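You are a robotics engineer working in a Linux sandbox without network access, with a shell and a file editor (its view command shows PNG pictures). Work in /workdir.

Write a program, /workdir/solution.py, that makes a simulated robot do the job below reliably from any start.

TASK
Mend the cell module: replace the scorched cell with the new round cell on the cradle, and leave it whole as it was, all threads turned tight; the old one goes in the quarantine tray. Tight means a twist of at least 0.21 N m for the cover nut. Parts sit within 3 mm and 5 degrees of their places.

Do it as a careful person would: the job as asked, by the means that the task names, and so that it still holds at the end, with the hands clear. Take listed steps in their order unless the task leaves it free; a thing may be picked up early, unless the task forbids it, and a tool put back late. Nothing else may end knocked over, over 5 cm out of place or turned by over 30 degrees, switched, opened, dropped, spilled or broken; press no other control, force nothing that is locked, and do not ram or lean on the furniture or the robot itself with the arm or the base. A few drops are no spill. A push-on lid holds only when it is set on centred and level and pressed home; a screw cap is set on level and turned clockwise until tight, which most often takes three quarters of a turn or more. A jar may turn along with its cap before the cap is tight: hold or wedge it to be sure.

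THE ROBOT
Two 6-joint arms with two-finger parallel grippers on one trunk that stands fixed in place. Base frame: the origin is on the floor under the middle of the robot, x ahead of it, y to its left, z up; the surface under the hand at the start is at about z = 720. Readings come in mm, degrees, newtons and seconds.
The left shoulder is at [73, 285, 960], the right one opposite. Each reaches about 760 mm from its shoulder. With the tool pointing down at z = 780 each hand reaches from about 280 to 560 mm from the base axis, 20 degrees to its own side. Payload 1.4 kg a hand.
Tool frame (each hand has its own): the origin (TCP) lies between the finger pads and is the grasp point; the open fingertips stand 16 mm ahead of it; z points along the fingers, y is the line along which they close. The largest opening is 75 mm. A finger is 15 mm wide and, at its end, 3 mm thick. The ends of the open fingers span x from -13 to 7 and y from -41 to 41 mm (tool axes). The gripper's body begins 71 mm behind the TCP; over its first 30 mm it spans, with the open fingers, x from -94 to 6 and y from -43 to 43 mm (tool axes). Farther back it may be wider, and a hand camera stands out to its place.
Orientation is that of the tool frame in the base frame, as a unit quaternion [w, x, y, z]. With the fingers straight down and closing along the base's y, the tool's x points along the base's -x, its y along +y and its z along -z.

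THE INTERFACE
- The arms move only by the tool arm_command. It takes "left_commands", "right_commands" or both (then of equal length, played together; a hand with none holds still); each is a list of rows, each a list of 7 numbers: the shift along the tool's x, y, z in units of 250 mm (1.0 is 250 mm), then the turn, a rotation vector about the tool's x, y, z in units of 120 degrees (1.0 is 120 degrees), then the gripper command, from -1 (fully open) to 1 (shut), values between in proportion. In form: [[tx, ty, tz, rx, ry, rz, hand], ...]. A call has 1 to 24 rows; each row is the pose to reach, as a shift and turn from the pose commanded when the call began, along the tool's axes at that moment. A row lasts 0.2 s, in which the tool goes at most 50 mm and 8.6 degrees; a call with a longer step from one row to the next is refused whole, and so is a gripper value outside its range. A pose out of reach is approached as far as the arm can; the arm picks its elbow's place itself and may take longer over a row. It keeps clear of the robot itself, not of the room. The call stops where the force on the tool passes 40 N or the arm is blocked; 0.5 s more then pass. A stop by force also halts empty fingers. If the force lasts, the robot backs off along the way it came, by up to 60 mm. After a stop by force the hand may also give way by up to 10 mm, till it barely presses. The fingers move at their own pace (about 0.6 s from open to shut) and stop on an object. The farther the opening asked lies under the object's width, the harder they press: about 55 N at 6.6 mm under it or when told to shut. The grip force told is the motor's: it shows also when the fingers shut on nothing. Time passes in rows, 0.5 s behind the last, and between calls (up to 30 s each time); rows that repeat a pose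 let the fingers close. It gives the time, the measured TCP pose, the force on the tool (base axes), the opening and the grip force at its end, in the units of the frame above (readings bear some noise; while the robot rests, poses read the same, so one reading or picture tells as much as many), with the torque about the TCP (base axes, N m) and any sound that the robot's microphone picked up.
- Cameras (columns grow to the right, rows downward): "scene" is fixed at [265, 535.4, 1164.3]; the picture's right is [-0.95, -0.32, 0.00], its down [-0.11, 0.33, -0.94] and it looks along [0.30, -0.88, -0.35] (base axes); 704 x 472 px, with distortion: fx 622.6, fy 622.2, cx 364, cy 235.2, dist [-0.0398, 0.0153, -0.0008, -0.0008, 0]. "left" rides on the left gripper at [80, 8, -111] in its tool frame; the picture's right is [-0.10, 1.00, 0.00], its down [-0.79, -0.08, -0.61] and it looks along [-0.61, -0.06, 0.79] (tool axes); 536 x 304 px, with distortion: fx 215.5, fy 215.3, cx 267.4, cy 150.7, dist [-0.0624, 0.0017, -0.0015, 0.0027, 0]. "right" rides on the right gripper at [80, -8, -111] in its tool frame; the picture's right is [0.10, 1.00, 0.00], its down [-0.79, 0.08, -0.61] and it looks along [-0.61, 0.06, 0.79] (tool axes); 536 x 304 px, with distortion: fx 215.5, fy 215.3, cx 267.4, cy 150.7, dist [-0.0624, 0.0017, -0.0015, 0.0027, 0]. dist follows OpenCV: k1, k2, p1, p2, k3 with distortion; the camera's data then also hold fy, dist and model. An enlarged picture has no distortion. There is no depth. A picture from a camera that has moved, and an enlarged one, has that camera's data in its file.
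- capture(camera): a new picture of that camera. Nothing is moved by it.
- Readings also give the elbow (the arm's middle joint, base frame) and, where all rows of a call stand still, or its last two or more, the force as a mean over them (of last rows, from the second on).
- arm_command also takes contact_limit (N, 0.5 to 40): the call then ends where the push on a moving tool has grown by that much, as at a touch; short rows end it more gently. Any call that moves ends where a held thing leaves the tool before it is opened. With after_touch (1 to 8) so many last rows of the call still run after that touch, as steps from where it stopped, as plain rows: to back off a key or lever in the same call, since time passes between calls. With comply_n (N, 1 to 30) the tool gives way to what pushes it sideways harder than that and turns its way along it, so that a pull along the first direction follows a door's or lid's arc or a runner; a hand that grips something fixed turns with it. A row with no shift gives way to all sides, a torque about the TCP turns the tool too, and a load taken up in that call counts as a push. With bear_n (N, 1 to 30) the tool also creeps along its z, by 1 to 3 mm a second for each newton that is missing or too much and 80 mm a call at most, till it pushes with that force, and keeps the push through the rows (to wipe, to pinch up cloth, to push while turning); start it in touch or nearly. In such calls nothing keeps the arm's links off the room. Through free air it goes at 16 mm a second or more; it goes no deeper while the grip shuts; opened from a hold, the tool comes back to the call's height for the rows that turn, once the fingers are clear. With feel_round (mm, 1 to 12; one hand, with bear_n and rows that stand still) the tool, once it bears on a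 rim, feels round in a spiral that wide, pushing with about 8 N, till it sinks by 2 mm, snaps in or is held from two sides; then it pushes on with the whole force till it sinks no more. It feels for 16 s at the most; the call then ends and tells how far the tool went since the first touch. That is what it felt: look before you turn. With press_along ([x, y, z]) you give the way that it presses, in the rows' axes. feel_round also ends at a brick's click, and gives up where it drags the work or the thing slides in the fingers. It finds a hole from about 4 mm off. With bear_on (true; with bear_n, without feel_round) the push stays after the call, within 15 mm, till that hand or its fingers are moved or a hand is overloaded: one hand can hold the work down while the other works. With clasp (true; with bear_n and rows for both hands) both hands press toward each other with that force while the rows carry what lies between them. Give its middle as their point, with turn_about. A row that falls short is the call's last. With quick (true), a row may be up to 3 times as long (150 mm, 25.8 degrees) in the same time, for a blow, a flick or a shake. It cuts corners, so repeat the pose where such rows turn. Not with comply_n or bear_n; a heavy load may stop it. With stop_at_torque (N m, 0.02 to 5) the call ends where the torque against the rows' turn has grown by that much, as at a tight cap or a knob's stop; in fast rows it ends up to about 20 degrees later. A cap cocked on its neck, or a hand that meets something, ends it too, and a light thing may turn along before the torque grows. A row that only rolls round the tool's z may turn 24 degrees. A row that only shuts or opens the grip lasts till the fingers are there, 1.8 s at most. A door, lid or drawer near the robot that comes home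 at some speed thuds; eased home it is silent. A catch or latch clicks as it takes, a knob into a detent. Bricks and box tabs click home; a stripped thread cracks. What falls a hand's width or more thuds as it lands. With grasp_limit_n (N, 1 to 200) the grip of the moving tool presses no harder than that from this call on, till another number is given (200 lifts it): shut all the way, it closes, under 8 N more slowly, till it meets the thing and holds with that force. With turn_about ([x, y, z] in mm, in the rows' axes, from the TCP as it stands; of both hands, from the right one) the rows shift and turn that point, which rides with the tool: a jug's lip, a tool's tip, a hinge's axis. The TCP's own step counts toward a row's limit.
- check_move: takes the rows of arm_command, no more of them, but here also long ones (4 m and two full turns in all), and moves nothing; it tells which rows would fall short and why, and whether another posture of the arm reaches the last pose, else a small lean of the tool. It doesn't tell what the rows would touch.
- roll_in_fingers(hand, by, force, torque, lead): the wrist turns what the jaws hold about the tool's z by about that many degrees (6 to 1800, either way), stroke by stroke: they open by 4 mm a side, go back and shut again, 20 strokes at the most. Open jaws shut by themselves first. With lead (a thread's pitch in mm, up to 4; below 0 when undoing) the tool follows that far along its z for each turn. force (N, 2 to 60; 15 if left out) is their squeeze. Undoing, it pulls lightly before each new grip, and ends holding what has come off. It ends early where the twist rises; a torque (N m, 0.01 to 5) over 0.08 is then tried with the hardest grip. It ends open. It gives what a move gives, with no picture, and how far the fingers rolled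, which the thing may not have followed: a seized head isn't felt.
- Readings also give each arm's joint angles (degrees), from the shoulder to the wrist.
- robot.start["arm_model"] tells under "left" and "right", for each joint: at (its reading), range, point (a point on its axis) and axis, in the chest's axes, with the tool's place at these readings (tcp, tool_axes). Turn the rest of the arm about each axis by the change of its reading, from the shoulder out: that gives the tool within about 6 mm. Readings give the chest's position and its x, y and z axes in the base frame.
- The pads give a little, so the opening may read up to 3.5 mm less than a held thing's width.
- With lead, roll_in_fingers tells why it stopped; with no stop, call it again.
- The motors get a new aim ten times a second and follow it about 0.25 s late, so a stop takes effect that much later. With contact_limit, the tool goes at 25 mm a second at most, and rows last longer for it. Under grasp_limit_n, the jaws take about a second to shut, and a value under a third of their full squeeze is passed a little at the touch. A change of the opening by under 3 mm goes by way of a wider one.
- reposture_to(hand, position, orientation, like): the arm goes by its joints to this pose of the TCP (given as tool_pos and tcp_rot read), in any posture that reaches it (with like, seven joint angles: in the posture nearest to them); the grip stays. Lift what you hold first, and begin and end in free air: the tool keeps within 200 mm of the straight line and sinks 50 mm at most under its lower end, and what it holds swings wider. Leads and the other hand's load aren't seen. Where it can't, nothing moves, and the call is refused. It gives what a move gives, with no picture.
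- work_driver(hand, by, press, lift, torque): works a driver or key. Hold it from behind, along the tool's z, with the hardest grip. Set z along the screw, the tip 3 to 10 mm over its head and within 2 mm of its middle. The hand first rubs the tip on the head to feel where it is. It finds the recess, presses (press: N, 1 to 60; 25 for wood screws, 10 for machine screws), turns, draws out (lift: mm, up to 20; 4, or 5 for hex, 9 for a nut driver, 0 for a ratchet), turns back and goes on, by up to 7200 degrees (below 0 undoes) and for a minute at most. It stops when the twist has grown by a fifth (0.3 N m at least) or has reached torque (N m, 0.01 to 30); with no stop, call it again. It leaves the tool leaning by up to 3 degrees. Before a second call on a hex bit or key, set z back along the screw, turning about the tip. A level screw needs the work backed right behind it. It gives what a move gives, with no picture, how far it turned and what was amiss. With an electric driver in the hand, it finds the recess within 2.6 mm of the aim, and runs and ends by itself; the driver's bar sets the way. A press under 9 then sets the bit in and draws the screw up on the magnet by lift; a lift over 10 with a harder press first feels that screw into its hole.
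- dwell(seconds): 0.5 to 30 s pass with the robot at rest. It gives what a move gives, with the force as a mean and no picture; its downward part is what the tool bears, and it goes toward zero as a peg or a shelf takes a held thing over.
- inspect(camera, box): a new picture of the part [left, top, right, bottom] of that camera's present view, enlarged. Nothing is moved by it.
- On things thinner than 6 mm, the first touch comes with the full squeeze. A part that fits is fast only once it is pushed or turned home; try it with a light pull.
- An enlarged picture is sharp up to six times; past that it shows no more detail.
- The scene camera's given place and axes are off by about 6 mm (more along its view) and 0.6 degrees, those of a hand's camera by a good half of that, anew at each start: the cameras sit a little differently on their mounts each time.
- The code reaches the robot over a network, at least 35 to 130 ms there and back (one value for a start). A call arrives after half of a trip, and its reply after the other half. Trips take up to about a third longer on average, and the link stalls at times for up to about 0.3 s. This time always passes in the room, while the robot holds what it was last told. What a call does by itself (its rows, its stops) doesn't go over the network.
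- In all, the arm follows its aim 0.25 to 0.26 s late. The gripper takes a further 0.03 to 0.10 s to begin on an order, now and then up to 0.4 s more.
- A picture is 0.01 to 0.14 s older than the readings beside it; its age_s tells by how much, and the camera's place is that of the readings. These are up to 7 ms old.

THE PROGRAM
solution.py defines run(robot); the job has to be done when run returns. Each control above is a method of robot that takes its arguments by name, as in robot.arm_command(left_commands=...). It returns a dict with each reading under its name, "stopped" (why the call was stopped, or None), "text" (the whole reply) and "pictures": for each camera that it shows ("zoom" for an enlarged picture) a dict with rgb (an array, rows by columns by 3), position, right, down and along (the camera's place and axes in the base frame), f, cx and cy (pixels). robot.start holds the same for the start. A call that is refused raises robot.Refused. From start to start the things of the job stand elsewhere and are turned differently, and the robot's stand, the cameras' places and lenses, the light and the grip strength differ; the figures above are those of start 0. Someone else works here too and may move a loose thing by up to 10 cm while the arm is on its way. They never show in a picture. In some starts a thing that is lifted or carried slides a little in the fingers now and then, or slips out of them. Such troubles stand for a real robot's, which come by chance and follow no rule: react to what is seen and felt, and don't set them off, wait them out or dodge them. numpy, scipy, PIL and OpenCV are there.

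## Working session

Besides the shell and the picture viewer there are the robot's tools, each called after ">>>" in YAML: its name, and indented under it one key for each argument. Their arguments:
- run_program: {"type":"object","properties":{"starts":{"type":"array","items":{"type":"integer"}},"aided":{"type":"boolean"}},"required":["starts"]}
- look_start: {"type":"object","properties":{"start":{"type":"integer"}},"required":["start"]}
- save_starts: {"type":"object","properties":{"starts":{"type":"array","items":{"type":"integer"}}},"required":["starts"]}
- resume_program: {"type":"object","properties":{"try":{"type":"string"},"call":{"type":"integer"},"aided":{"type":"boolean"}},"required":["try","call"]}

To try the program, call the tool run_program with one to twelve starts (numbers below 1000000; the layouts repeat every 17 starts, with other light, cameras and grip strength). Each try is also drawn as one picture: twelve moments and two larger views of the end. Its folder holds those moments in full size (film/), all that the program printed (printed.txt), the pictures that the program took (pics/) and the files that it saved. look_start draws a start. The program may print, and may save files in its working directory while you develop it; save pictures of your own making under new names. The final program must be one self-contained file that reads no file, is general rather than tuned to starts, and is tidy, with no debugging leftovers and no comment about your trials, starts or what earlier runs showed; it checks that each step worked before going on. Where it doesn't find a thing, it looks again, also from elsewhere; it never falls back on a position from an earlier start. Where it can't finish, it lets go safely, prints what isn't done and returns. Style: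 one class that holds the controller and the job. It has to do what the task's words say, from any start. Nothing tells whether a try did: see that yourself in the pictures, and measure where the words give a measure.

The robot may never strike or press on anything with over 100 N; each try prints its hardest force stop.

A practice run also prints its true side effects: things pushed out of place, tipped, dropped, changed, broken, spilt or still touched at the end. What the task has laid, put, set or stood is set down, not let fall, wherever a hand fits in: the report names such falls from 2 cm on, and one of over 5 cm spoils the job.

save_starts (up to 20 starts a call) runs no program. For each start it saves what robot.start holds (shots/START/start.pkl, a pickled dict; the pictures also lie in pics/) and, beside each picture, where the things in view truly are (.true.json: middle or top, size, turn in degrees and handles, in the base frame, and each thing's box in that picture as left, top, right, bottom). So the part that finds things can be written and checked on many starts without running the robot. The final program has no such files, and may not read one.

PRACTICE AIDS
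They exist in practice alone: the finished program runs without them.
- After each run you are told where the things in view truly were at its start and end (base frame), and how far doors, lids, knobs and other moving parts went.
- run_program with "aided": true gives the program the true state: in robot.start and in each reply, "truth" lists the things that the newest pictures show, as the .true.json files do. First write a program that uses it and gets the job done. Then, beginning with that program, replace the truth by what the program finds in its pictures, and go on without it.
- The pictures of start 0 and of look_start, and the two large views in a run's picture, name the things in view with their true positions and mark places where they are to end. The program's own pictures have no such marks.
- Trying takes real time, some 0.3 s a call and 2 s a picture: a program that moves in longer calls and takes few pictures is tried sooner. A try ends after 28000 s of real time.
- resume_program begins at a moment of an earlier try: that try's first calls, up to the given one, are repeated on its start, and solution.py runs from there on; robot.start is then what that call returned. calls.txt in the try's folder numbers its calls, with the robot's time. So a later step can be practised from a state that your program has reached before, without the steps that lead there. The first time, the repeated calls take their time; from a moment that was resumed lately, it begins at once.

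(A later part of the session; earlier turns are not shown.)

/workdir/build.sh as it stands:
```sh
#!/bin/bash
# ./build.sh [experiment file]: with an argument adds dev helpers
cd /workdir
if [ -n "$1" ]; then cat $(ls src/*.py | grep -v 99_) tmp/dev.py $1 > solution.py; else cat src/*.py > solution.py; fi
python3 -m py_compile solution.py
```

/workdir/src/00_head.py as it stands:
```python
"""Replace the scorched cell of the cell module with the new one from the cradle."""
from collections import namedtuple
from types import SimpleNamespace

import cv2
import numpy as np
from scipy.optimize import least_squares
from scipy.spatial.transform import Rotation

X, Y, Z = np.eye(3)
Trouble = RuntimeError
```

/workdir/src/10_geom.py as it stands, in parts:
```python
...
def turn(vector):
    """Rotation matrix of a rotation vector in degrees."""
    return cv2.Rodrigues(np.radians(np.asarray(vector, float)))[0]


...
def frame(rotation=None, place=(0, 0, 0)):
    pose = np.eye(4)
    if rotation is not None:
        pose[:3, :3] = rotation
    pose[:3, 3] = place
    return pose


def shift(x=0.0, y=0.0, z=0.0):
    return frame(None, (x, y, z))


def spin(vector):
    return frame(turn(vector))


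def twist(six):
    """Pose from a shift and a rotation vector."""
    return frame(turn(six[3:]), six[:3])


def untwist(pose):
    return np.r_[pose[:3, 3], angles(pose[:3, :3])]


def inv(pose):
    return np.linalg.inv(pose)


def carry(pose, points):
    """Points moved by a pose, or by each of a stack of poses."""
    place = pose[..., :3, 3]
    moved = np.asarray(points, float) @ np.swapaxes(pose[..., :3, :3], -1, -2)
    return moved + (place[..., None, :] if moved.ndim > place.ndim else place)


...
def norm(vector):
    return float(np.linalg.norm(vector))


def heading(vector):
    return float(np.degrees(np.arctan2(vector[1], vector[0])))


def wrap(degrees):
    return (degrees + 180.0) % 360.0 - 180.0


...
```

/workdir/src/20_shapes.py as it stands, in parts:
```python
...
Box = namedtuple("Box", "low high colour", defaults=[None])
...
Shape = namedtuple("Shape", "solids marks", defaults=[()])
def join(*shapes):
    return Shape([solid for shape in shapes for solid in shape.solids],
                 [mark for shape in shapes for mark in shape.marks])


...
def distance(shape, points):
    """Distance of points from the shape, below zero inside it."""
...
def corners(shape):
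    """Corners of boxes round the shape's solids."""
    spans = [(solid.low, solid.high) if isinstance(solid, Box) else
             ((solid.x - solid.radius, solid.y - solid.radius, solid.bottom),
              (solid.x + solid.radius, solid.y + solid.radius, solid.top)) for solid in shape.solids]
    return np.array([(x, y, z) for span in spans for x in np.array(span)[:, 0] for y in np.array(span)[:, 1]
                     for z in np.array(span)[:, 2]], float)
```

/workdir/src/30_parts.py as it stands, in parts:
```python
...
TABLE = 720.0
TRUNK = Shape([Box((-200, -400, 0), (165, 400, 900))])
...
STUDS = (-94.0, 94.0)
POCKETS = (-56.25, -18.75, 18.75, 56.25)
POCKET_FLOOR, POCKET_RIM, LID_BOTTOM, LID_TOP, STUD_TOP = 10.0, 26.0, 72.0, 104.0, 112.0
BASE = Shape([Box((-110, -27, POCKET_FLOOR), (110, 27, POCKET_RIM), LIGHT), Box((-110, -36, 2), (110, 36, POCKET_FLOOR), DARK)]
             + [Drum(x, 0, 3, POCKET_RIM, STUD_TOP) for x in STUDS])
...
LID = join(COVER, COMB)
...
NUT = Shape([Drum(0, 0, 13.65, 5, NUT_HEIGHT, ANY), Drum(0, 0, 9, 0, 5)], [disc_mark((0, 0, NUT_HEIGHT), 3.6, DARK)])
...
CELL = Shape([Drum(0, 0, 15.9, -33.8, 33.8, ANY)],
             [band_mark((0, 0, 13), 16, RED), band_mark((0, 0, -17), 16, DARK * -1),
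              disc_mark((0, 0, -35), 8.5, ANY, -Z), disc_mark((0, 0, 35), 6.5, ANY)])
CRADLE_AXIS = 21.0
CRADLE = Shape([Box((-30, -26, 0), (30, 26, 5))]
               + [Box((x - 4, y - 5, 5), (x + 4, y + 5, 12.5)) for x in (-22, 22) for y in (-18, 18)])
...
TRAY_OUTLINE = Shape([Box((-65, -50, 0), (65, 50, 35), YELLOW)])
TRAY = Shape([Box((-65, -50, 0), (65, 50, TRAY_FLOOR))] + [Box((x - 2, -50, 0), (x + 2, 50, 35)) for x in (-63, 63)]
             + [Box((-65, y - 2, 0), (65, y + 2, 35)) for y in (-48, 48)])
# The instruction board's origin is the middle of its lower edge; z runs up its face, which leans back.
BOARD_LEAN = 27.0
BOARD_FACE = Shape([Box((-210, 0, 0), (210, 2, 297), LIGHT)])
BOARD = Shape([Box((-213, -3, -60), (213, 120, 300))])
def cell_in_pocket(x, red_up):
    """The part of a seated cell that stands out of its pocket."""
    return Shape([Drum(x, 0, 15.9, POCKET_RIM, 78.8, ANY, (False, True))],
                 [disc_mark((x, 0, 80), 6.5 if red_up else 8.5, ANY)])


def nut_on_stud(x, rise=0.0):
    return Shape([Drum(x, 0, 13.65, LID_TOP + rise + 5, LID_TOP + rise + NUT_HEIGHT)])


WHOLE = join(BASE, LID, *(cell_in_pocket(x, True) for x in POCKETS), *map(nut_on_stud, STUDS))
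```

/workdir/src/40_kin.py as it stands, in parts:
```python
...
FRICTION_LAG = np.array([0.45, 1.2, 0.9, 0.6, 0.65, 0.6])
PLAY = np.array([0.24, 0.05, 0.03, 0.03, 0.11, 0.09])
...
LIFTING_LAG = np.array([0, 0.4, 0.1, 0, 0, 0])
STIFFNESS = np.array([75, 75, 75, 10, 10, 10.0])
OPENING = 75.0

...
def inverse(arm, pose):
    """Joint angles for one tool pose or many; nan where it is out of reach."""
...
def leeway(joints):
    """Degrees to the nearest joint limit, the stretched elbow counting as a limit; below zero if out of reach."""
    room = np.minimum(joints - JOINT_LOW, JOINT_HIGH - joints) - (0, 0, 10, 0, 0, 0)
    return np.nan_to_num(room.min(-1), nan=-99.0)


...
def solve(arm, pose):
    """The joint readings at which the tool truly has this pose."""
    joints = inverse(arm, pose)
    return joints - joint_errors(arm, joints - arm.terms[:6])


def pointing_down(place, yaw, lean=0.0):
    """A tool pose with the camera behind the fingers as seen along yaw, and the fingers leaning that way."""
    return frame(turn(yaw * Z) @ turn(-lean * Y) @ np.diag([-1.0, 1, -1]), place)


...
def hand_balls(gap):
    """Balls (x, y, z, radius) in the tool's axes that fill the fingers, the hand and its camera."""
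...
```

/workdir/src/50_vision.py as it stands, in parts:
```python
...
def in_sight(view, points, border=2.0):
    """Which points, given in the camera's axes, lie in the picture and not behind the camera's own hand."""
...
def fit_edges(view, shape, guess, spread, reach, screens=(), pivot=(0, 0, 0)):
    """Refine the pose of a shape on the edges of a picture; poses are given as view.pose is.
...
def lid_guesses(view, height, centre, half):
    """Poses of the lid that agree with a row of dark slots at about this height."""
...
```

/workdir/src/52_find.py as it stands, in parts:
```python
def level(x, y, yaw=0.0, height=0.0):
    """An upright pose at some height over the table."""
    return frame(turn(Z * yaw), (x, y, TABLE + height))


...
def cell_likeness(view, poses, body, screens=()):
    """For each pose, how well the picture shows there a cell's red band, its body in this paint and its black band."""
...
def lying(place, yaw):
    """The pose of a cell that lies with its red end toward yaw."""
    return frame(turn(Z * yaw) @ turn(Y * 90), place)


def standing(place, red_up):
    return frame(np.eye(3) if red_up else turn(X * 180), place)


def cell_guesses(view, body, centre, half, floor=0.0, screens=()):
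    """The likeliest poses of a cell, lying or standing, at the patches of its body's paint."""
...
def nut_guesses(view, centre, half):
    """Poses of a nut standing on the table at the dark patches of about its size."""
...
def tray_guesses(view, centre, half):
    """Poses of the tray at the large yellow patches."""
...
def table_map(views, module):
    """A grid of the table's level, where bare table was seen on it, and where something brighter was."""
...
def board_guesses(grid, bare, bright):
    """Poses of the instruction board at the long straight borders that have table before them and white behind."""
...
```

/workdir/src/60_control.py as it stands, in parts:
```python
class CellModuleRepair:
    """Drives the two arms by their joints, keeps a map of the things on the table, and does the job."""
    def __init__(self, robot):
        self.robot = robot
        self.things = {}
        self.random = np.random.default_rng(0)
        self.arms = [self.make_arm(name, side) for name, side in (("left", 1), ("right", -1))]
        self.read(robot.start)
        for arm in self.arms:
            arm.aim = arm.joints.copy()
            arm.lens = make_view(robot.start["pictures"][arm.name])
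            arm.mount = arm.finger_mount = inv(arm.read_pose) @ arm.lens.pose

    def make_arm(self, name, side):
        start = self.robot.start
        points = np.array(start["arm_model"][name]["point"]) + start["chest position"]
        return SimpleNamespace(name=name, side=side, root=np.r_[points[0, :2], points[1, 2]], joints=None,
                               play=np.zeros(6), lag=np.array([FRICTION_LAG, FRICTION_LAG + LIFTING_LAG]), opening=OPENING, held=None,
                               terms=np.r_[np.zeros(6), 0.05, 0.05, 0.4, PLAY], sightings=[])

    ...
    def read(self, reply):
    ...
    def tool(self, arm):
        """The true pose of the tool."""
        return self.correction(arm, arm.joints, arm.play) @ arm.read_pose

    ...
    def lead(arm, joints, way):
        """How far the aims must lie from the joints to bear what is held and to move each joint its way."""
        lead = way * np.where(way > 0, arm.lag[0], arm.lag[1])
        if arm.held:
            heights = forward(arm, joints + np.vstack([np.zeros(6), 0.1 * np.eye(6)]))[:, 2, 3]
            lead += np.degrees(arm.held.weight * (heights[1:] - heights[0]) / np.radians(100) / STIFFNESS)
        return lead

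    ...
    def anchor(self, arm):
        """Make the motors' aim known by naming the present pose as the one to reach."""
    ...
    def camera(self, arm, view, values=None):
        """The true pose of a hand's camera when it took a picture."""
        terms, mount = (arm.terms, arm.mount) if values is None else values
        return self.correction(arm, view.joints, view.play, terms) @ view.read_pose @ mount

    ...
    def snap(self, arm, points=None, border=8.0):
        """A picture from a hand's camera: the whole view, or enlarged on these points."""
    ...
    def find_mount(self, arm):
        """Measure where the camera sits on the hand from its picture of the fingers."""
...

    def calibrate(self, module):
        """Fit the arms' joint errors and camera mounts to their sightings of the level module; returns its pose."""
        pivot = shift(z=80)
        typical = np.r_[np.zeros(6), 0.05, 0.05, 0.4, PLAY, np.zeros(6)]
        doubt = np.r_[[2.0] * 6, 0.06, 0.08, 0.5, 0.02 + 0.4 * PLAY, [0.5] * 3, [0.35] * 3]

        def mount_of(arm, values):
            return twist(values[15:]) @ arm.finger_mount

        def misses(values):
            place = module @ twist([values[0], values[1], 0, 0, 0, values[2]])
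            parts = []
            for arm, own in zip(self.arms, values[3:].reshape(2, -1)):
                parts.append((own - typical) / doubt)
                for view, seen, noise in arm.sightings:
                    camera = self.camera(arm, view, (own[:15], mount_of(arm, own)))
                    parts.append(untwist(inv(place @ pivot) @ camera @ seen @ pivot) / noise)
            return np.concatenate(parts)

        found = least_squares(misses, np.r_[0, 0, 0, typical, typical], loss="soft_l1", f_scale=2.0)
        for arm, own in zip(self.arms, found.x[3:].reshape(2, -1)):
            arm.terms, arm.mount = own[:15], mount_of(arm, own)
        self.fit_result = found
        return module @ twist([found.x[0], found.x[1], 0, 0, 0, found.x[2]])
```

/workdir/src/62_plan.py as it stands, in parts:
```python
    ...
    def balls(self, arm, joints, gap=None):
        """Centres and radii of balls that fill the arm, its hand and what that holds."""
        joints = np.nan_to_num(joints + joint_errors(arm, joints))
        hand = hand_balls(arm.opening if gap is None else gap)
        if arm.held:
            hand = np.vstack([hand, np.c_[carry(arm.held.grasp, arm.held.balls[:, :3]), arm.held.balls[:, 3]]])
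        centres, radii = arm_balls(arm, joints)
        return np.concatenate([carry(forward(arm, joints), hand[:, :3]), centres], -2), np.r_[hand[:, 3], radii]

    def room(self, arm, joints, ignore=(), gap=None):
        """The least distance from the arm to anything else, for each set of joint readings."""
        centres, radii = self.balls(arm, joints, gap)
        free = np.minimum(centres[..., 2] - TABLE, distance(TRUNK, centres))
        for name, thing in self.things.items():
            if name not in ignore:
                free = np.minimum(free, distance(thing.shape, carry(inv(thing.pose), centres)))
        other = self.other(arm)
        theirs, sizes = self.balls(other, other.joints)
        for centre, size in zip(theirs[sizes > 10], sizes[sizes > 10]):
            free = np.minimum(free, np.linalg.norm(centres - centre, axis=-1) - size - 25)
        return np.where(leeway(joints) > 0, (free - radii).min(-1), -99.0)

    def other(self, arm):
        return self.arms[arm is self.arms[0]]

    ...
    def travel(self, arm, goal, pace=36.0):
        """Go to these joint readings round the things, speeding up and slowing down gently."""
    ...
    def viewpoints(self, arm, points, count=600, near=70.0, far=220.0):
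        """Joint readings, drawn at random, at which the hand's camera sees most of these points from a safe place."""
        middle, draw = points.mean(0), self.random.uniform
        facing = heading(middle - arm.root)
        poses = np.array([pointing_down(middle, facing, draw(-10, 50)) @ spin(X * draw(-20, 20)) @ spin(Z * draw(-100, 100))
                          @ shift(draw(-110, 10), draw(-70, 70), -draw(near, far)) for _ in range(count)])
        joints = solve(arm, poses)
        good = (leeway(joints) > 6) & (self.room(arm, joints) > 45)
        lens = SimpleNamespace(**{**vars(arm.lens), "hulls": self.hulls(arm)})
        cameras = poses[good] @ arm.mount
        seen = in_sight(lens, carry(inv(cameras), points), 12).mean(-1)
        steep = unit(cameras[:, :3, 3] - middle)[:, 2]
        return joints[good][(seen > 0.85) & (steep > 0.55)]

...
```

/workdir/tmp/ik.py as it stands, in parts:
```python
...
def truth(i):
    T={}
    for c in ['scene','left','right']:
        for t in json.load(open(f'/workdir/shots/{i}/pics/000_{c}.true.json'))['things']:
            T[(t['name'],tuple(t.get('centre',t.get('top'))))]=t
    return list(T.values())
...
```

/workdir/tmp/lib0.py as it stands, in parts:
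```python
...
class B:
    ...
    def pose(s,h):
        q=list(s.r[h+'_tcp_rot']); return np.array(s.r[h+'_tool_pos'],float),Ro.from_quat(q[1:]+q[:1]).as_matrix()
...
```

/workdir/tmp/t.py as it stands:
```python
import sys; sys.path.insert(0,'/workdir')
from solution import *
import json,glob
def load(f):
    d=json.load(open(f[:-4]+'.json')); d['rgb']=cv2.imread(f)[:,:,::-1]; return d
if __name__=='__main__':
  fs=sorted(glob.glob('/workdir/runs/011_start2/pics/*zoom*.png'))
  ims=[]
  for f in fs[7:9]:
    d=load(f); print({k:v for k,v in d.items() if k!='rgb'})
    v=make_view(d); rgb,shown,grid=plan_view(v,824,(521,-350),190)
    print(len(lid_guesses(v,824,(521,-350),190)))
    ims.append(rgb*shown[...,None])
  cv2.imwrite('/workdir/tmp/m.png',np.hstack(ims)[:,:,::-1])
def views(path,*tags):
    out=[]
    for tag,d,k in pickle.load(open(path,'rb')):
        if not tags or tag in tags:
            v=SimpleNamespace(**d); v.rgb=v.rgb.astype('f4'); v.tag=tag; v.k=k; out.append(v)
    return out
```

View /workdir/tmp/m.png

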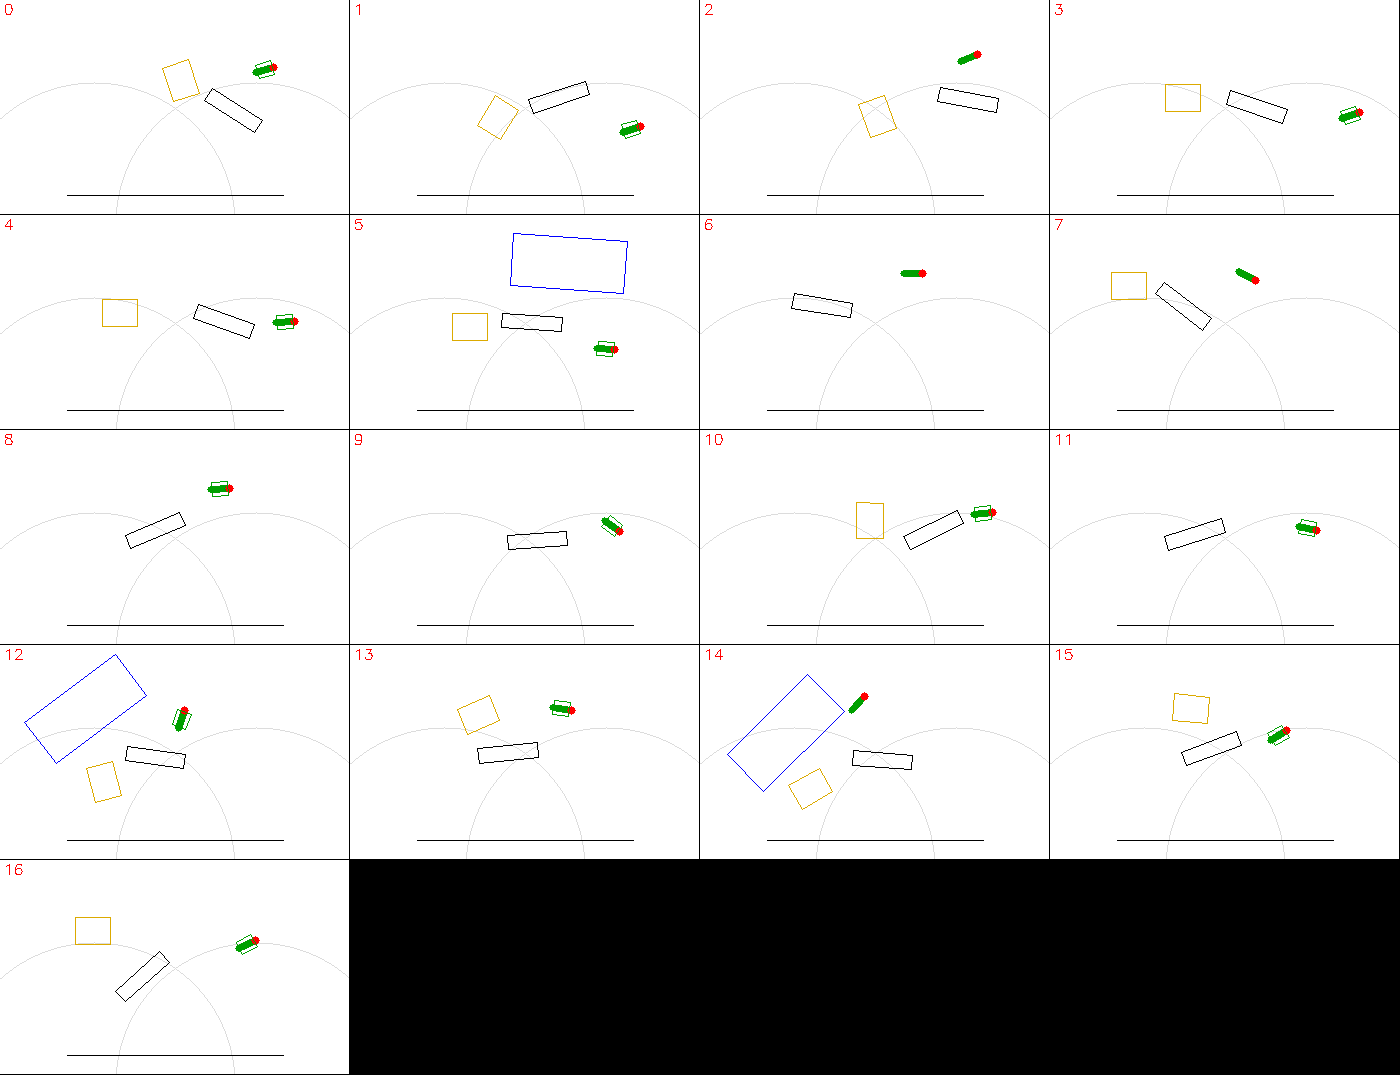

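```bash
cd /workdir && cp -r src tmp/src_backup1 && python3 - <<'E'
import re
def sub(path,a,b,cnt=1):
    s=open(path).read(); assert a in s,(path,a); open(path,'w').write(s.replace(a,b,cnt))
sub('src/30_parts.py','DARK * -1','LIGHT')
sub('src/30_parts.py','BOARD_LEAN = 27.0','BOARD_LEAN = 29.0')
sub('src/60_control.py','''play=np.zeros(6), lag=np.array([FRICTION_LAG, FRICTION_LAG + LIFTING_LAG]), opening=OPENING, held=None,
                               terms=np.r_[np.zeros(6), 0.05, 0.05, 0.4, PLAY], sightings=[])''',
'''play=np.zeros(6), lag=np.array([FRICTION_LAG, FRICTION_LAG + LIFTING_LAG]),
                               opening=OPENING, held=None, terms=USUAL_ERRORS, sightings=[])''')
sub('src/40_kin.py','OPENING = 75.0','''USUAL_ERRORS = np.r_[np.zeros(6), 0.05, 0.05, 0.4, PLAY]
OPENING = 75.0
PINCH = np.array([-2.5, 0, 8])''')
s=open('src/60_control.py').read()
s=s[:s.index('    def calibrate(')]+'''    def calibrate(self):
        """Fit the arms' joint errors and camera mounts, and the places where the module stood, to its sightings."""
        pivot = shift(z=80)
        usual = np.r_[USUAL_ERRORS, np.zeros(6)]
        doubt = np.r_[[2.0] * 6, 0.06, 0.08, 0.5, 0.02 + 0.4 * PLAY, [0.5] * 3, [0.35] * 3]

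        def unpack(values):
            errors = [(own[:15], twist(own[15:]) @ arm.finger_mount) for arm, own in zip(self.arms, values[:42].reshape(2, -1))]
            return errors, [level(*place) for place in values[42:].reshape(-1, 3)]

        def misses(values):
            errors, places = unpack(values)
            parts = [(values[:42] - np.tile(usual, 2)) / np.tile(doubt, 2)]
            for arm, own in zip(self.arms, errors):
                parts += [untwist(inv(places[stand] @ pivot) @ self.camera(arm, view, own) @ seen @ pivot) / noise
                          for view, seen, noise, stand in arm.sightings]
            return np.concatenate(parts)

        start = np.r_[usual, usual, np.ravel([(*pose[:2, 3], heading(pose[:3, 0])) for pose in self.stands])]
        errors, self.stands = unpack(least_squares(misses, start, loss="soft_l1", f_scale=2.0, ftol=1e-4).x)
        for arm, own in zip(self.arms, errors):
            arm.terms, arm.mount = own
        self.things["module"].pose = self.stands[-1]
'''
s=s.replace("        self.things = {}\n","        self.things, self.fitted, self.stands = {}, whole_module(), []\n")
open('src/60_control.py','w').write(s)
E
cat > src/54_kinds.py <<'E'


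# ---------------------------------------------------------------- what is handled, and how

# look is the shape whose edges are fitted; spread is the doubt of a guess; width is what the fingers close on.
Kind = namedtuple("Kind", "look body middle spread width weight balls", defaults=[0.0, 0.0, ()])
KINDS = {"module": Kind(None, None, (0, 0, 80), (5, 5, 6, 2, 2, 3)),
         "tray": Kind(TRAY_OUTLINE, TRAY, (0, 0, 20), (12, 12, 6, 1, 1, 10)),
         "lid": Kind(LID, LID, (0, 0, 90), (5, 5, 6, 2, 2, 3), 54.0, 3.6,
                     [(x, y, 88, 16) for x in np.linspace(-96, 96, 9) for y in (-13, 13)]),
         "nut": Kind(NUT, NUT, (0, 0, 11), (5, 5, 3, 0.7, 0.7, 0.01), 27.3, 0.1, [(0, 0, 11, 14), (0, 0, 7, 7)]),
         "cell": Kind(CELL, CELL, (0, 0, 0), (6, 6, 6, 2, 2, 0.01), 32.0, 1.2, [(0, 0, z, 17) for z in (-20, 0, 20)])}
NUTS = dict(zip(("left nut", "right nut"), STUDS))
PAINT = {"old cell": "brown", "new cell": "green"}
SPINS = np.array([spin(Z * angle) for angle in range(0, 360, 10)])


def kind_of(name):
    return KINDS[name.split()[-1]]


def spins_of(name):
    """The turns about its own axis that leave a part as it was."""
    return SPINS[:1] if name == "lid" else SPINS


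def whole_module():
    return {"base": BASE, "lid": LID, **{x: cell_in_pocket(x, True) for x in POCKETS},
            **{name: nut_on_stud(x) for name, x in NUTS.items()}}


def pinch(height, slant):
    """The tool's pose in a part's axes: it grips the z axis at this height, its own z turned away from it by slant."""
    return shift(z=height) @ spin(Y * slant) @ shift(*-PINCH)


def nut_grasp(lean):
    """The fingers lean with the camera low, and their tips stay just over the nut's foot."""
    return pinch(3.5 + 8.3 * np.cos(np.radians(lean)) + 8.1 * np.sin(np.radians(lean)), 180 - lean)


# Grasps with what each costs. Those of the lid take cover and comb together.
LID_GRASPS = [(spin(Z * half) @ pinch(82, 180 - lean), abs(lean) / 4) for half in (0, 180) for lean in range(-20, 26, 5)]
CELL_GRASPS = ([(pinch(-23 * np.cos(np.radians(slant)), slant), abs(wrap(2 * slant)) / 10)
                for end in (0, 180) for slant in end + np.array([-30, -20, -10, 0, 10, 20, 30])]
               + [(pinch(-share * np.cos(np.radians(slant)), slant), 6.0) for end in (0, 180) for share in (5, 18)
                  for slant in end + np.array([-62, -55, -48, -40, 40, 48, 55, 62])]
               + [(pinch(0, slant), 6.0) for end in (0, 180) for slant in end + np.array([75, 90, 105])])


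def resting(name, pose, height):
    """The pose of a part at rest that is nearest to a measured one, its middle at this height."""
    middle = np.array(kind_of(name).middle, float)
    place = np.r_[carry(pose, middle)[:2], height]
    if name in PAINT:
        return standing(place, pose[2, 2] > 0) if abs(pose[2, 2]) > 0.7 else lying(place, heading(pose[:3, 2]))
    return frame(turn(Z * (0 if name in NUTS else heading(pose[:3, 0]))), place - middle)


def lookouts(arm):
    """High poses from which the hand's camera sees the table; the arm waits in the last one."""
    return [solve(arm, pointing_down((x, y * arm.side, z), yaw * arm.side, lean)) for x, y, z, yaw, lean in
            ((380, 110, 1020, 0, 24), (330, 200, 990, -15, 0), (340, 420, 1000, 12, 6), (310, 380, 1020, -12, 24))]


def spread_out(points, count, first=0):
    """Indices of so many points that lie far from each other."""
    chosen = [first]
    while len(chosen) < min(count, len(points)):
        chosen.append(int(np.linalg.norm(points[:, None] - points[chosen], axis=2).min(1).argmax()))
    return chosen
E
python3 - <<'E'
import sys; sys.path.insert(0,'/workdir')
src=''.join(open('/workdir/src/'+f).read() for f in ('00_head.py','10_geom.py','20_shapes.py','30_parts.py','40_kin.py','50_vision.py','52_find.py','54_kinds.py'))
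exec(src)
np.set_printoptions(precision=2,suppress=True)
def nut_grip(foot,yaw,lean):
    drop=8.3*np.cos(np.radians(lean))+8.1*abs(np.sin(np.radians(lean)))
    return pointing_down(foot+Z*(3.5+drop),yaw,lean)@shift(2.5,0,-8)
print(nut_grip(np.zeros(3),0,20)); print(nut_grasp(20)); print(len(CELL_GRASPS))
E
head -5 runs/022_start0/calls.txt | cut -c1-200; ls runs/022_start0
```

```text
[[-0.94  0.    0.34 -5.09]
 [ 0.    1.    0.    0.  ]
 [-0.34  0.   -0.94 20.73]
 [ 0.    0.    0.    1.  ]]
[[-0.94  0.    0.34 -5.09]
 [ 0.    1.    0.    0.  ]
 [-0.34  0.   -0.94 20.73]
 [ 0.    0.    0.    1.  ]]
52
1 1.3 s reposture_to
2 1.4 s inspect
3 2.3 s reposture_to
4 2.4 s inspect
5 5.3 s arm_command
calls.txt
film
film.png
log.txt
pics
printed.txt
solution.py
state.pkl
views.pkl
```

```bash
cd /workdir && python3 - <<'E'
def sub(path,a,b,cnt=1):
    s=open(path).read(); assert a in s,(path,a); open(path,'w').write(s.replace(a,b,cnt))
s=open('src/62_plan.py').read()
a=s.index('    def room('); b=s.index('    def other(')
s=s[:a]+'''    def clearance(self, points, ignore=()):
        """Distance of points from the things on the map; beyond 120 mm it is only rough."""
        free = distance(TRUNK, points)
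        for name, thing in self.things.items():
            if name not in ignore and thing.place not in ("hand", "lost"):
                local, ends = carry(inv(thing.pose), points), corners(thing.shape)
                away = distance(Shape([Box(ends.min(0), ends.max(0))]), local)
                away[away < 120] = distance(thing.shape, local[away < 120])
                free = np.minimum(free, away)
        return free

    def room(self, arm, joints, ignore=(), gap=None, alone=False):
        """The least distance from the arm to anything else, for each set of joint readings."""
        centres, radii = self.balls(arm, joints, gap)
        free = np.minimum(centres[..., 2] - TABLE, self.clearance(centres, ignore))
        if not alone:
            theirs, sizes = self.balls(self.other(arm), self.other(arm).joints)
            for centre, size in zip(theirs[sizes > 10], sizes[sizes > 10]):
                free = np.minimum(free, np.linalg.norm(centres - centre, axis=-1) - size - 25)
        return np.where(leeway(joints) > 0, (free - radii).min(-1), -99.0)

'''+s[b:]
s=s.replace('''        if arm.held:
            hand = np.vstack([hand, np.c_[carry(arm.held.grasp, arm.held.balls[:, :3]), arm.held.balls[:, 3]]])
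''','''        if arm.held and gap is None:
            load = np.array(kind_of(arm.held.name).balls)
            hand = np.vstack([hand, np.c_[carry(arm.held.grasp, load[:, :3]), load[:, 3]]])
''').replace('"""Centres and radii of balls that fill the arm, its hand and what that holds."""','"""Centres and radii of balls that fill the arm and its hand: as that is now, or empty and open by gap."""')
s=s.replace("good = (leeway(joints) > 6) & (self.room(arm, joints) > 45)","good = (leeway(joints) > 6) & (self.room(arm, joints, alone=True) > 45)")
open('src/62_plan.py','w').write(s)
sub('src/60_control.py','arm.held.weight','kind_of(arm.held.name).weight')
E
cat > src/64_map.py <<'E'

    # ------------------------------------------------------------ the map

    def note(self, name, pose, place="table", shape=None):
        self.things[name] = SimpleNamespace(pose=pose, place=place, shape=shape or kind_of(name).body)

    def refit(self, key, shape=None):
        """Note that a part is now on the module, or, with no shape, that it is off."""
        self.fitted = {**self.fitted, key: shape} if shape else {other: part for other, part in self.fitted.items() if other != key}
        self.things["module"].shape = join(*self.fitted.values())

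    def screens(self, *besides):
        """What may hide other things from a camera."""
        standing_about = [(thing.shape, thing.pose) for name, thing in self.things.items()
                          if name not in besides and thing.place not in ("hand", "lost")]
        return standing_about + [(kind_of(arm.held.name).body, self.tool(arm) @ arm.held.grasp)
                                 for arm in self.arms if arm.held and arm.held.name not in besides]

    def park(self, arm):
        if np.abs(lookouts(arm)[-1] - arm.joints).max() > 4:
            self.travel(arm, lookouts(arm)[-1])

    def go(self, arm, joints):
        """Travel, with the other arm out of the way."""
        self.park(self.other(arm))
        self.travel(arm, joints)

    def guesses(self, view, name, centre, half):
        """Poses that a thing may have in a picture."""
        if name in PAINT:
            floor = CRADLE_AXIS - 16 if self.things[name].place == "cradle" else 0.0
            return cell_guesses(view, PAINT[name], centre, half, floor, self.screens(name))
        if name in NUTS:
            return [pose for pose in nut_guesses(view, centre, half) if self.clearance(pose[None, :3, 3] + 9 * Z, [name]) > 10]
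        if name == "tray":
            return tray_guesses(view, centre, half)
        if name == "module" and "lid" not in self.fitted:
            return []
        poses = lid_guesses(view, TABLE + LID_TOP - LID_BOTTOM * (name == "lid"), centre, min(half, 300))
        return [pose if pose[:3, 0] @ self.things[name].pose[:3, 0] > 0 else pose @ spin(Z * 180) for pose in poses]

    def measure(self, view, name, guesses, reach=5.0):
        """The best fit of a thing in a picture from these guesses, or None if none is credible."""
        kind, screens = kind_of(name), self.screens(name)
        shape = kind.look or self.things[name].shape
        fits = [fit_edges(view, shape, guess, kind.spread, reach * (1 + (name == "tray")), screens, kind.middle) for guess in guesses]
        fits = [fit for fit in fits if fit.support > 0.65 and fit.count > (100 if name == "module" else 35)]
        if name in PAINT:
            fits = [fit for fit in fits if cell_likeness(view, [fit.pose], PAINT[name], screens)[0] > 0.3]
        return max(fits, key=lambda fit: fit.count * fit.support, default=None)

    def examine(self, arm, name, border=12.0):
        """Measure a thing at about its place on the map, and put the map right; its pose as this arm sees it, or None."""
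        thing, kind = self.things[name], kind_of(name)
        view = self.snap(arm, carry(thing.pose, corners(kind.look or thing.shape)), border)
        fit = self.measure(view, name, [thing.pose])
        if fit is None or fit.support < 0.9:
            nearby = [shift(*offset) @ thing.pose for offset in 6 * np.array([X, -X, Y, -Y, 0 * Z])]
            fit = self.measure(view, name, nearby + self.guesses(view, name, thing.pose[:2, 3], 130 + border))
        if fit is None:
            return None
        height = carry(thing.pose, kind.middle)[2]
        if name in PAINT and abs(fit.pose[:3, 2] @ thing.pose[:3, 2]) < 0.7:
            height = TABLE + (35 if abs(fit.pose[2, 2]) > 0.7 else 16)
        thing.pose, thing.view = resting(name, fit.pose, height), view
        if thing.place == "cradle":
            self.note("cradle", level(*thing.pose[:2, 3], heading(thing.pose[:3, 2])), shape=CRADLE)
        return fit.pose

    def spot(self, arm, name, view):
        """Look closely at whatever in a wide picture may be this thing; True once it is found."""
        thing = self.things[name]
        known = thing.pose
        centres = [(x, y) for x in (380, 600) for y in (-400, -130, 130, 400)]
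        if name in ("module", "lid"):
            top = TABLE + LID_TOP - LID_BOTTOM * (name == "lid")
            tiles = [np.array([(x + dx, y + dy, top) for dx in (-100, 100) for dy in (-130, 130)]) for x, y in centres]
            tiles = [tile for tile in tiles if in_sight(view, carry(inv(view.pose), tile.mean(0)))]
            tiles.sort(key=lambda tile: norm(tile.mean(0) - known[:3, 3]))
            found = (self.guesses(self.snap(arm, tile), name, tile.mean(0), 260) for tile in tiles)
            guesses = (poses[len(poses) // 2] for poses in found if poses)
        else:
            guesses = sorted(self.guesses(view, name, (550, 0), 600), key=lambda pose: norm(pose[:3, 3] - known[:3, 3]))[:8]
        for guess in guesses:
            thing.pose = resting(name, guess, carry(guess, kind_of(name).middle)[2] if name in PAINT else
                                 TABLE + kind_of(name).middle[2] - LID_BOTTOM * (name == "lid"))
            if self.examine(arm, name, 40) is not None:
                return True
        thing.pose = known
        return False

    def search(self, name):
        """Find a thing that isn't where the map has it, from one place after the other."""
        thing = self.things[name]
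        around = thing.pose[:3, 3] * (1, 1, 0) + [(x, y, TABLE + 20) for x in (-90, 90) for y in (-90, 90)]
        arms = sorted(self.arms, key=lambda arm: norm(arm.read_pose[:3, 3] - thing.pose[:3, 3]))
        stations = [(arms[0], None)] + [(arm, joints) for arm in arms for joints in lookouts(arm)[::-1]]
        for arm in arms:
            close = self.viewpoints(arm, around, 1500, 170, 300)
            stations += [(arm, close[index]) for index in spread_out(close, 3)[:len(close)]]
        for arm, joints in stations:
            if joints is not None:
                self.go(arm, joints)
            if self.spot(arm, name, self.snap(arm)):
                thing.place = "table" if thing.place == "lost" else thing.place
                return
        raise Trouble(f"the {name} is nowhere to be seen")

    def sight(self, arm):
        """Add a sighting of the module to the calibration; a module that has been moved gets a new stand."""
        module, expected = self.things["module"], self.things["module"].pose
        doubt = (70, 40, 25, 20, 12)[min(len(arm.sightings), 4)]
        seen = self.examine(arm, "module", doubt * 0.7)
        if seen is not None:
            if not self.stands or norm((seen @ shift(z=80) - expected @ shift(z=80))[:3, 3]) > doubt:
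                self.stands.append(module.pose)
            noise = np.array([0.4, 0.4, 0.4, 0.12, 0.1, 0.1]) * max(1, norm(module.view.pose[:3, 3] - seen[:3, 3]) / 350) ** 2
            arm.sightings.append((module.view, inv(module.view.pose) @ seen, noise, len(self.stands) - 1))
            self.calibrate()

    def survey(self):
        """Find the module, the free table and the other things, and calibrate both arms on the module."""
        for arm in self.arms:
            self.anchor(arm)
        for arm in sorted(self.arms, key=lambda arm: -abs(arm.read_pose[1, 3])):
            self.park(arm)
            self.find_mount(arm)
        self.note("module", level(510, 0, -90), "lost", join(*self.fitted.values()))
        self.search("module")
        views = []
        for arm in self.arms:
            for joints in lookouts(arm):
                self.go(arm, joints)
                views.append((arm, self.snap(arm)))
                self.sight(arm)
        self.map_table(views)
        for arm in self.arms:
            module = self.things["module"].pose
            close = self.viewpoints(arm, carry(module, [(x, y, LID_TOP) for x in np.linspace(-110, 110, 9) for y in (-27, 27)]), 1500)
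            weights = np.array([3, 1.5, 1, 1, 1.5, 0.6])
            close = [close[index] for index in spread_out(close * weights, 6)[:len(close)]]
            while close:
                self.go(arm, close.pop(int(np.argmin([norm((joints - arm.joints) * weights) for joints in close]))))
                self.sight(arm)
        self.map_table(views)

    def map_table(self, views):
        """Map the bare table, the board, the tray and the new cell from the wide pictures."""
        for arm, view in views:
            view.pose = self.camera(arm, view)
        views, module = [view for _, view in views], self.things["module"].pose
        grid, bare, bright = table_map(views, module)
        self.table = SimpleNamespace(corner=grid[0, 0], depth=5 * cv2.distanceTransform(bare.astype(np.uint8), cv2.DIST_L2, 5))
        boards = [[fit_edges(view, BOARD_FACE, guess, (25, 8, 3, 3, 0.5, 2), 20, [(WHOLE, module)]) for view in views]
                  for guess in board_guesses(grid, bare, bright)]
        fits = max(([fit for fit in fits if fit.support > 0.6] for fits in boards), key=lambda fits: sum(fit.count for fit in fits), default=[])
        if sum(fit.count for fit in fits) > 400:
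            poses = np.array([fit.pose for fit in fits if fit.count > 0.5 * max(other.count for other in fits)])
            middle = np.median(poses, 0)
            self.note("board", level(*middle[:2, 3], heading(middle[:3, 0])) @ spin(-X * BOARD_LEAN), shape=BOARD)
        self.note("tray", module, "lost")
        fits = [self.measure(view, "tray", self.guesses(view, "tray", (550, 0), 600)) for view in views]
        if any(fits):
            self.note("tray", resting("tray", max(filter(None, fits), key=lambda fit: fit.count * fit.support).pose, TABLE + 20))
        else:
            self.search("tray")
        self.note("new cell", module, "cradle")
        poses = [pose for view in views for pose in self.guesses(view, "new cell", (550, 0), 600)[:1] if abs(pose[2, 2]) < 0.7]
        if poses:
            pose = min(poses, key=lambda pose: sum(min(norm(pose[:3, 3] - other[:3, 3]), 40) for other in poses))
            self.note("new cell", pose, "cradle")
            self.note("cradle", level(*pose[:2, 3], heading(pose[:3, 2])), shape=CRADLE)
        else:
            self.search("new cell")

    def rests(self, name, near):
        """Poses in which a part can rest on free table, each with a cost that prefers room and a short way."""
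        if name == "lid":
            poses = [level(0, 0, heading(self.things["module"].pose[:3, 0]) + yaw, -LID_BOTTOM) for yaw in range(-60, 61, 20)]
            foot, radius = np.array([(x, 0, 88) for x in (-85, -42, 0, 42, 85)]), 37
        elif name in NUTS:
            poses, foot, radius = [level(0, 0)], np.array([(0, 0, 9)]), 14
        else:
            poses = [standing(Z * (TABLE + 35), up) for up in (True, False)] + [lying(Z * (TABLE + 16), yaw) for yaw in range(0, 360, 30)]
            foot, radius = np.array([(0, 0, -20), (0, 0, 20)]), 20
        pitch = 50 if name in PAINT else 25
        places = np.array([shift(x, y) for x in range(250, 620, pitch) for y in range(-600, 601, pitch)])
        poses = (places[:, None] @ np.array(poses)).reshape(-1, 4, 4)
        points = carry(poses, foot)
        cells = np.clip(np.round((points - self.table.corner)[..., 1::-1] / 5).astype(int), 0, len(self.table.depth) - 1)
        inland = self.table.depth[cells[..., 0], cells[..., 1]].min(1) - radius
        room = self.clearance(points, [name]).min(1) - radius
        costs = np.maximum(70 - room, 0) / 8 + np.maximum(70 - inland, 0) / 8 + np.linalg.norm(poses[:, :2, 3] - near[:2], axis=1) / 100
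        if name != "new cell" and "new cell" in self.things:
            costs += np.maximum(200 - np.linalg.norm((points - self.things["new cell"].pose[:3, 3])[..., :2], axis=2).min(1), 0) / 10
        if name in PAINT:
            costs += 25 * (np.abs(poses[:, 2, 2]) < 0.7)
        good = (inland > 22) & (room > 28) & (np.hypot(poses[:, 0, 3] - 60, np.abs(poses[:, 1, 3]) - 300) < 560)
        return list(zip(poses[good], costs[good]))
E
cat > src/66_choose.py <<'E'

    # ------------------------------------------------------------ choosing arm, grasp and way

    def ease(self, arm, name, tools, lift, ignore=()):
        """How well the open hand fits at each of these poses, behind it and above it: spare millimetres, up to 14."""
        joints = solve(arm, np.stack([tools, tools @ shift(z=-35), shift(z=lift) @ tools]))
        spare = np.minimum(14, (1.2 * leeway(joints) - np.array([[3], [0], [0]])).min(0))
        good = spare > 0
        if good.any():
            room = self.room(arm, joints[:, good], [name, *ignore], wide_open(name), alone=True)
            spare[good] = np.minimum(spare[good], room.min(0))
        return spare

    def best_tool(self, arm, name, pose, grasp, lift, ignore=()):
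        """The cost and the best of the tool's poses that hold a part at this pose with this grasp."""
        tools = pose @ spins_of(name) @ grasp
        spare = self.ease(arm, name, tools, lift, ignore)
        around = np.maximum(np.roll(spare, 1), -2) + np.maximum(np.roll(spare, -1), -2)
        best = np.argmax(spare + 0.1 * around + 0.03 * leeway(solve(arm, tools)))
        return (24 / (spare[best] + 0.5) if spare[best] > 1 else np.inf), tools[best]

    def plan(self, name, goals, grasps, arms=None, steepest=90.0):
        """Arm, grasp and end pose of the first leg of the cheapest way to a goal, by way of the table if need be.

        Goals and grasps come with their costs; at the goal the tool may lean by steepest at the most.
        """
        arms, start = arms or self.arms, self.things[name].pose
        stops = self.rests(name, goals[0][0][:3, 3]) if name in PAINT else []
        poses, extra = map(np.array, zip((start, 0.0), *goals, *stops))
        is_goal = np.arange(len(poses)) <= len(goals)
        is_goal[0] = False
        ways = [(arm, grasp) for arm in arms for grasp, _ in grasps]
        price = 12 + np.array([cost for _ in arms for _, cost in grasps])
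        costs, hand = np.full((len(ways), len(poses)), np.inf), hand_balls(wide_open(name))
        for row, (arm, grasp) in zip(costs, ways):
            tools = poses[:, None] @ (spins_of(name)[::2] @ grasp)
            over = (tools[..., 2, :3] @ hand[:, :3].T + tools[..., 2, 3:] - hand[:, 3]).min(-1) - TABLE
            good = (over > -1) & ~(is_goal[:, None] & (-tools[..., 2, 2] < np.cos(np.radians(steepest + 1))))
            over[good] = np.minimum(over[good], 1.2 * leeway(inverse(arm, tools[good])))
            spare = np.where(good, np.minimum(over + 2, 14), -1).max(1)
            row[spare > 1] = 24 / (spare[spare > 1] + 0.5)
        checked = set()
        while True:
            so_far, steps = np.where(np.arange(len(poses)) == 0, 0.0, np.inf), []
            for _ in range(3 if stops else 1):
                taken = np.where(is_goal, np.inf, so_far) + costs
                put = (taken.min(1) + price)[:, None] + costs + extra
                steps.append((taken.argmin(1), put.argmin(0), np.where(is_goal, put.min(0), np.inf)))
                so_far = put.min(0)
            last, end = np.unravel_index(np.argmin([total for _, _, total in steps]), (len(steps), len(poses)))
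            if np.isinf(steps[last][2][end]):
                raise Trouble(f"no arm can move the {name} to its place")
            legs = []
            for source, way, _ in steps[last::-1]:
                legs.append((way[end], source[way[end]], end))
                end = legs[-1][1]
            unchecked = {(way, place) for way, *places in legs for place in places} - checked
            if not unchecked:
                way, _, end = legs[-1]
                return SimpleNamespace(arm=ways[way][0], grasp=ways[way][1], end=poses[end], final=is_goal[end], legs=legs)
            for way, place in unchecked:
                costs[way, place] = self.best_tool(ways[way][0], name, poses[place], ways[way][1], self.lift_at(name, poses[place]))[0]
            checked |= unchecked

    def lift_at(self, name, pose):
        """How far a part at this pose must rise to be clear."""
        on_module = norm(carry(inv(self.things["module"].pose), pose[:3, 3])[:2] * (0.3, 1)) < 36
        return 30.0 if not on_module else 48.0 if name == "lid" else 80.0 if name in PAINT else 20.0
E
cat >> src/54_kinds.py <<'E'


def wide_open(name):
    """The opening with which the fingers come to a part and leave it."""
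    return min(OPENING, kind_of(name).width + (21 if name == "lid" else 15))
E
./build.sh /dev/null; cat tmp/dev.py | grep -n "def level"; sed -i '/^def level/d;/^def thing/d' tmp/dev.py; ./build.sh /dev/null; grep -h "tray\|leaflet" runs/022_start*/printed.txt | head; ls runs/022_start6; cat runs/022_start6/printed.txt | head -20
```

```text
21:def level(x,y,yaw,z=TABLE): return frame(turn(Z*yaw),(x,y,z))
calls.txt
film
film.png
log.txt
pics
printed.txt
solution.py
state.pkl
views.pkl
[551.96 211.3 ] [5, 3] 12:31 48
```

```bash
cd /workdir/tmp && cat > t7.py <<'E'
from t import *
from ik import truth
import time
def fake(s):
    j=CellModuleRepair(SimpleNamespace(start=pickle.load(open(f'/workdir/shots/{s}/start.pkl','rb'))))
    T={ (t['name'] if t['name']!='round cell' or t['tilt']==90 else 'x'):t for t in truth(s)}
    c=T['module cover']; M=level(*c['centre'][:2],c['yaw']); j.note('module',M,shape=WHOLE)
    if s in (14,12,6,9,0,13):
        V=views(f'/workdir/runs/022_start{s}/views.pkl','wide'); j.things['module'].pose=M=V[0].k['M']
        j.camera=lambda a,v:v.pose
        j.map_table([(None,v) for v in V])
    else:
        g=np.zeros((261,261),'u1'); g[20:240,74:170]=1
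        j.table=SimpleNamespace(corner=np.array([-50,-650,720.]),depth=5*cv2.distanceTransform(g,cv2.DIST_L2,5))
        c=T.get('quarantine tray',dict(centre=[620,200],yaw=90)); j.note('tray',level(*c['centre'][:2],c['yaw']))
        c=T['round cell']; j.note('new cell',lying(c['centre'],c['yaw']-90),'cradle'); j.note('cradle',level(*c['centre'][:2],c['yaw']-90),shape=CRADLE)
    return j,M
def desc(j,name,p):
    out=''
    for w,a,b in p.legs[::-1]:
        G=LID_GRASPS if name=='lid' else CELL_GRASPS
        g=G[w%len(G)][0]; out+=' %s%.0f'%('LR'[w//len(G)],np.degrees(np.arctan2(g[0,2],g[2,2])))
    return out+' end %s z%.0f'%(p.end[:2,3].round(),p.end[2,2])
if __name__=='__main__':
  for s in map(int,sys.argv[1:]):
    j,M=fake(s); t0=time.time(); o=f'{s:2d}'
    for n in NUTS: j.refit(n)
    def tryplan(name,*a,**k):
        global o
        try:
            p=j.plan(name,*a,**k); o+=' |'+desc(j,name,p)+' c%.0f'%j.best_tool(p.arm,name,j.things[name].pose,p.grasp,j.lift_at(name,j.things[name].pose))[0]; return p
        except Trouble as e: o+=' | FAIL '+name
    j.refit('lid'); j.note('lid',M,'module'); p=tryplan('lid',j.rests('lid',M[:3,3]),LID_GRASPS)
    if p: j.note('lid',p.end)
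    j.refit(POCKETS[1]); seat=M@standing((POCKETS[1],0,45),False); j.note('old cell',seat,'module')
    tr=j.things['tray'].pose
    goals=[(tr@standing((x,y,39),up),np.hypot(x,2*y)/15) for x in (-30,0,30) for y in(-14,0,14) for up in (0,1)]
    tryplan('old cell',goals,CELL_GRASPS); del j.things['old cell']
    tryplan('new cell',[(seat,0)],CELL_GRASPS,steepest=20)
    print(o,'%.0fs'%(time.time()-t0))
E
(python3 t7.py 0 1 2 3 4 5 6 7 8 > a.txt 2>&1 &) ; python3 t7.py 9 10 11 12 13 14 15 16 > b.txt 2>&1; sleep 5; cat a.txt b.txt
```

```text
 0 | R-180 end [400. -25.] z1 c2 | R-30 end [605. -44.] z-1 c2 | R40 R0 end [ 500. -450.] z-1 c4 1s
 1 | R180 end [ 400. -100.] z1 c2 | R-20 end [452. 100.] z-1 c2 | R40 R0 end [ 550. -350.] z-1 c4 1s
 2 | R-180 end [ 500. -150.] z1 c2 | R0 end [458.  -9.] z-1 c2 | R-62 R0 end [ 400. -300.] z-1 c13 1s
 3 | R-180 end [ 600. -300.] z1 c2 | R-40 end [525. 155.] z-1 c3 | R40 R-10 end [400.   0.] z-1 c4 1s
 4 | R-180 end [400.   0.] z1 c2 | R-40 end [511. 175.] z-1 c3 | R75 R-62 R0 end [ 600. -300.] z0 c4 1s
 5 | FAIL lid | FAIL old cell | FAIL new cell 2s
 6 | L-180 end [500. 500.] z1 c2 | L-30 end [663. 374.] z-1 c2 | FAIL new cell 1s
 7 | L180 end [450. 350.] z1 c2 | L-20 end [625. 355.] z-1 c2 | R-140 R-55 L10 end [450. -50.] z0 c4 1s
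 8 | FAIL lid | FAIL old cell | FAIL new cell 3s
 9 | R-180 end [ 325. -175.] z1 c4 | L-40 end [664.  44.] z-1 c2 | R-90 R-55 R0 end [ 400. -400.] z0 c3 1s
10 | R180 end [ 400. -375.] z1 c2 | R-20 end [523.  19.] z-1 c2 | R-90 L-55 R0 end [400.  50.] z0 c5 1s
11 | L180 end [525. 400.] z1 c3 | L-20 end [606. 200.] z-1 c2 | R-62 L0 end [400.   0.] z-1 c6 1s
12 | L-180 end [425. 600.] z1 c2 | L0 end [396. 273.] z-1 c2 | FAIL new cell 1s
13 | L180 end [475. 375.] z1 c3 | L-30 end [639. 177.] z-1 c2 | FAIL new cell 2s
14 | R-180 end [300.  25.] z1 c2 | L0 end [356. 254.] z-1 c4 | L48 L0 end [400. 600.] z-1 c4 0s
15 | FAIL lid | FAIL old cell | FAIL new cell 3s
16 | L180 end [450. 350.] z1 c2 | L-20 end [625. 305.] z-1 c2 | R40 L0 end [400.   0.] z-1 c4 1s
```

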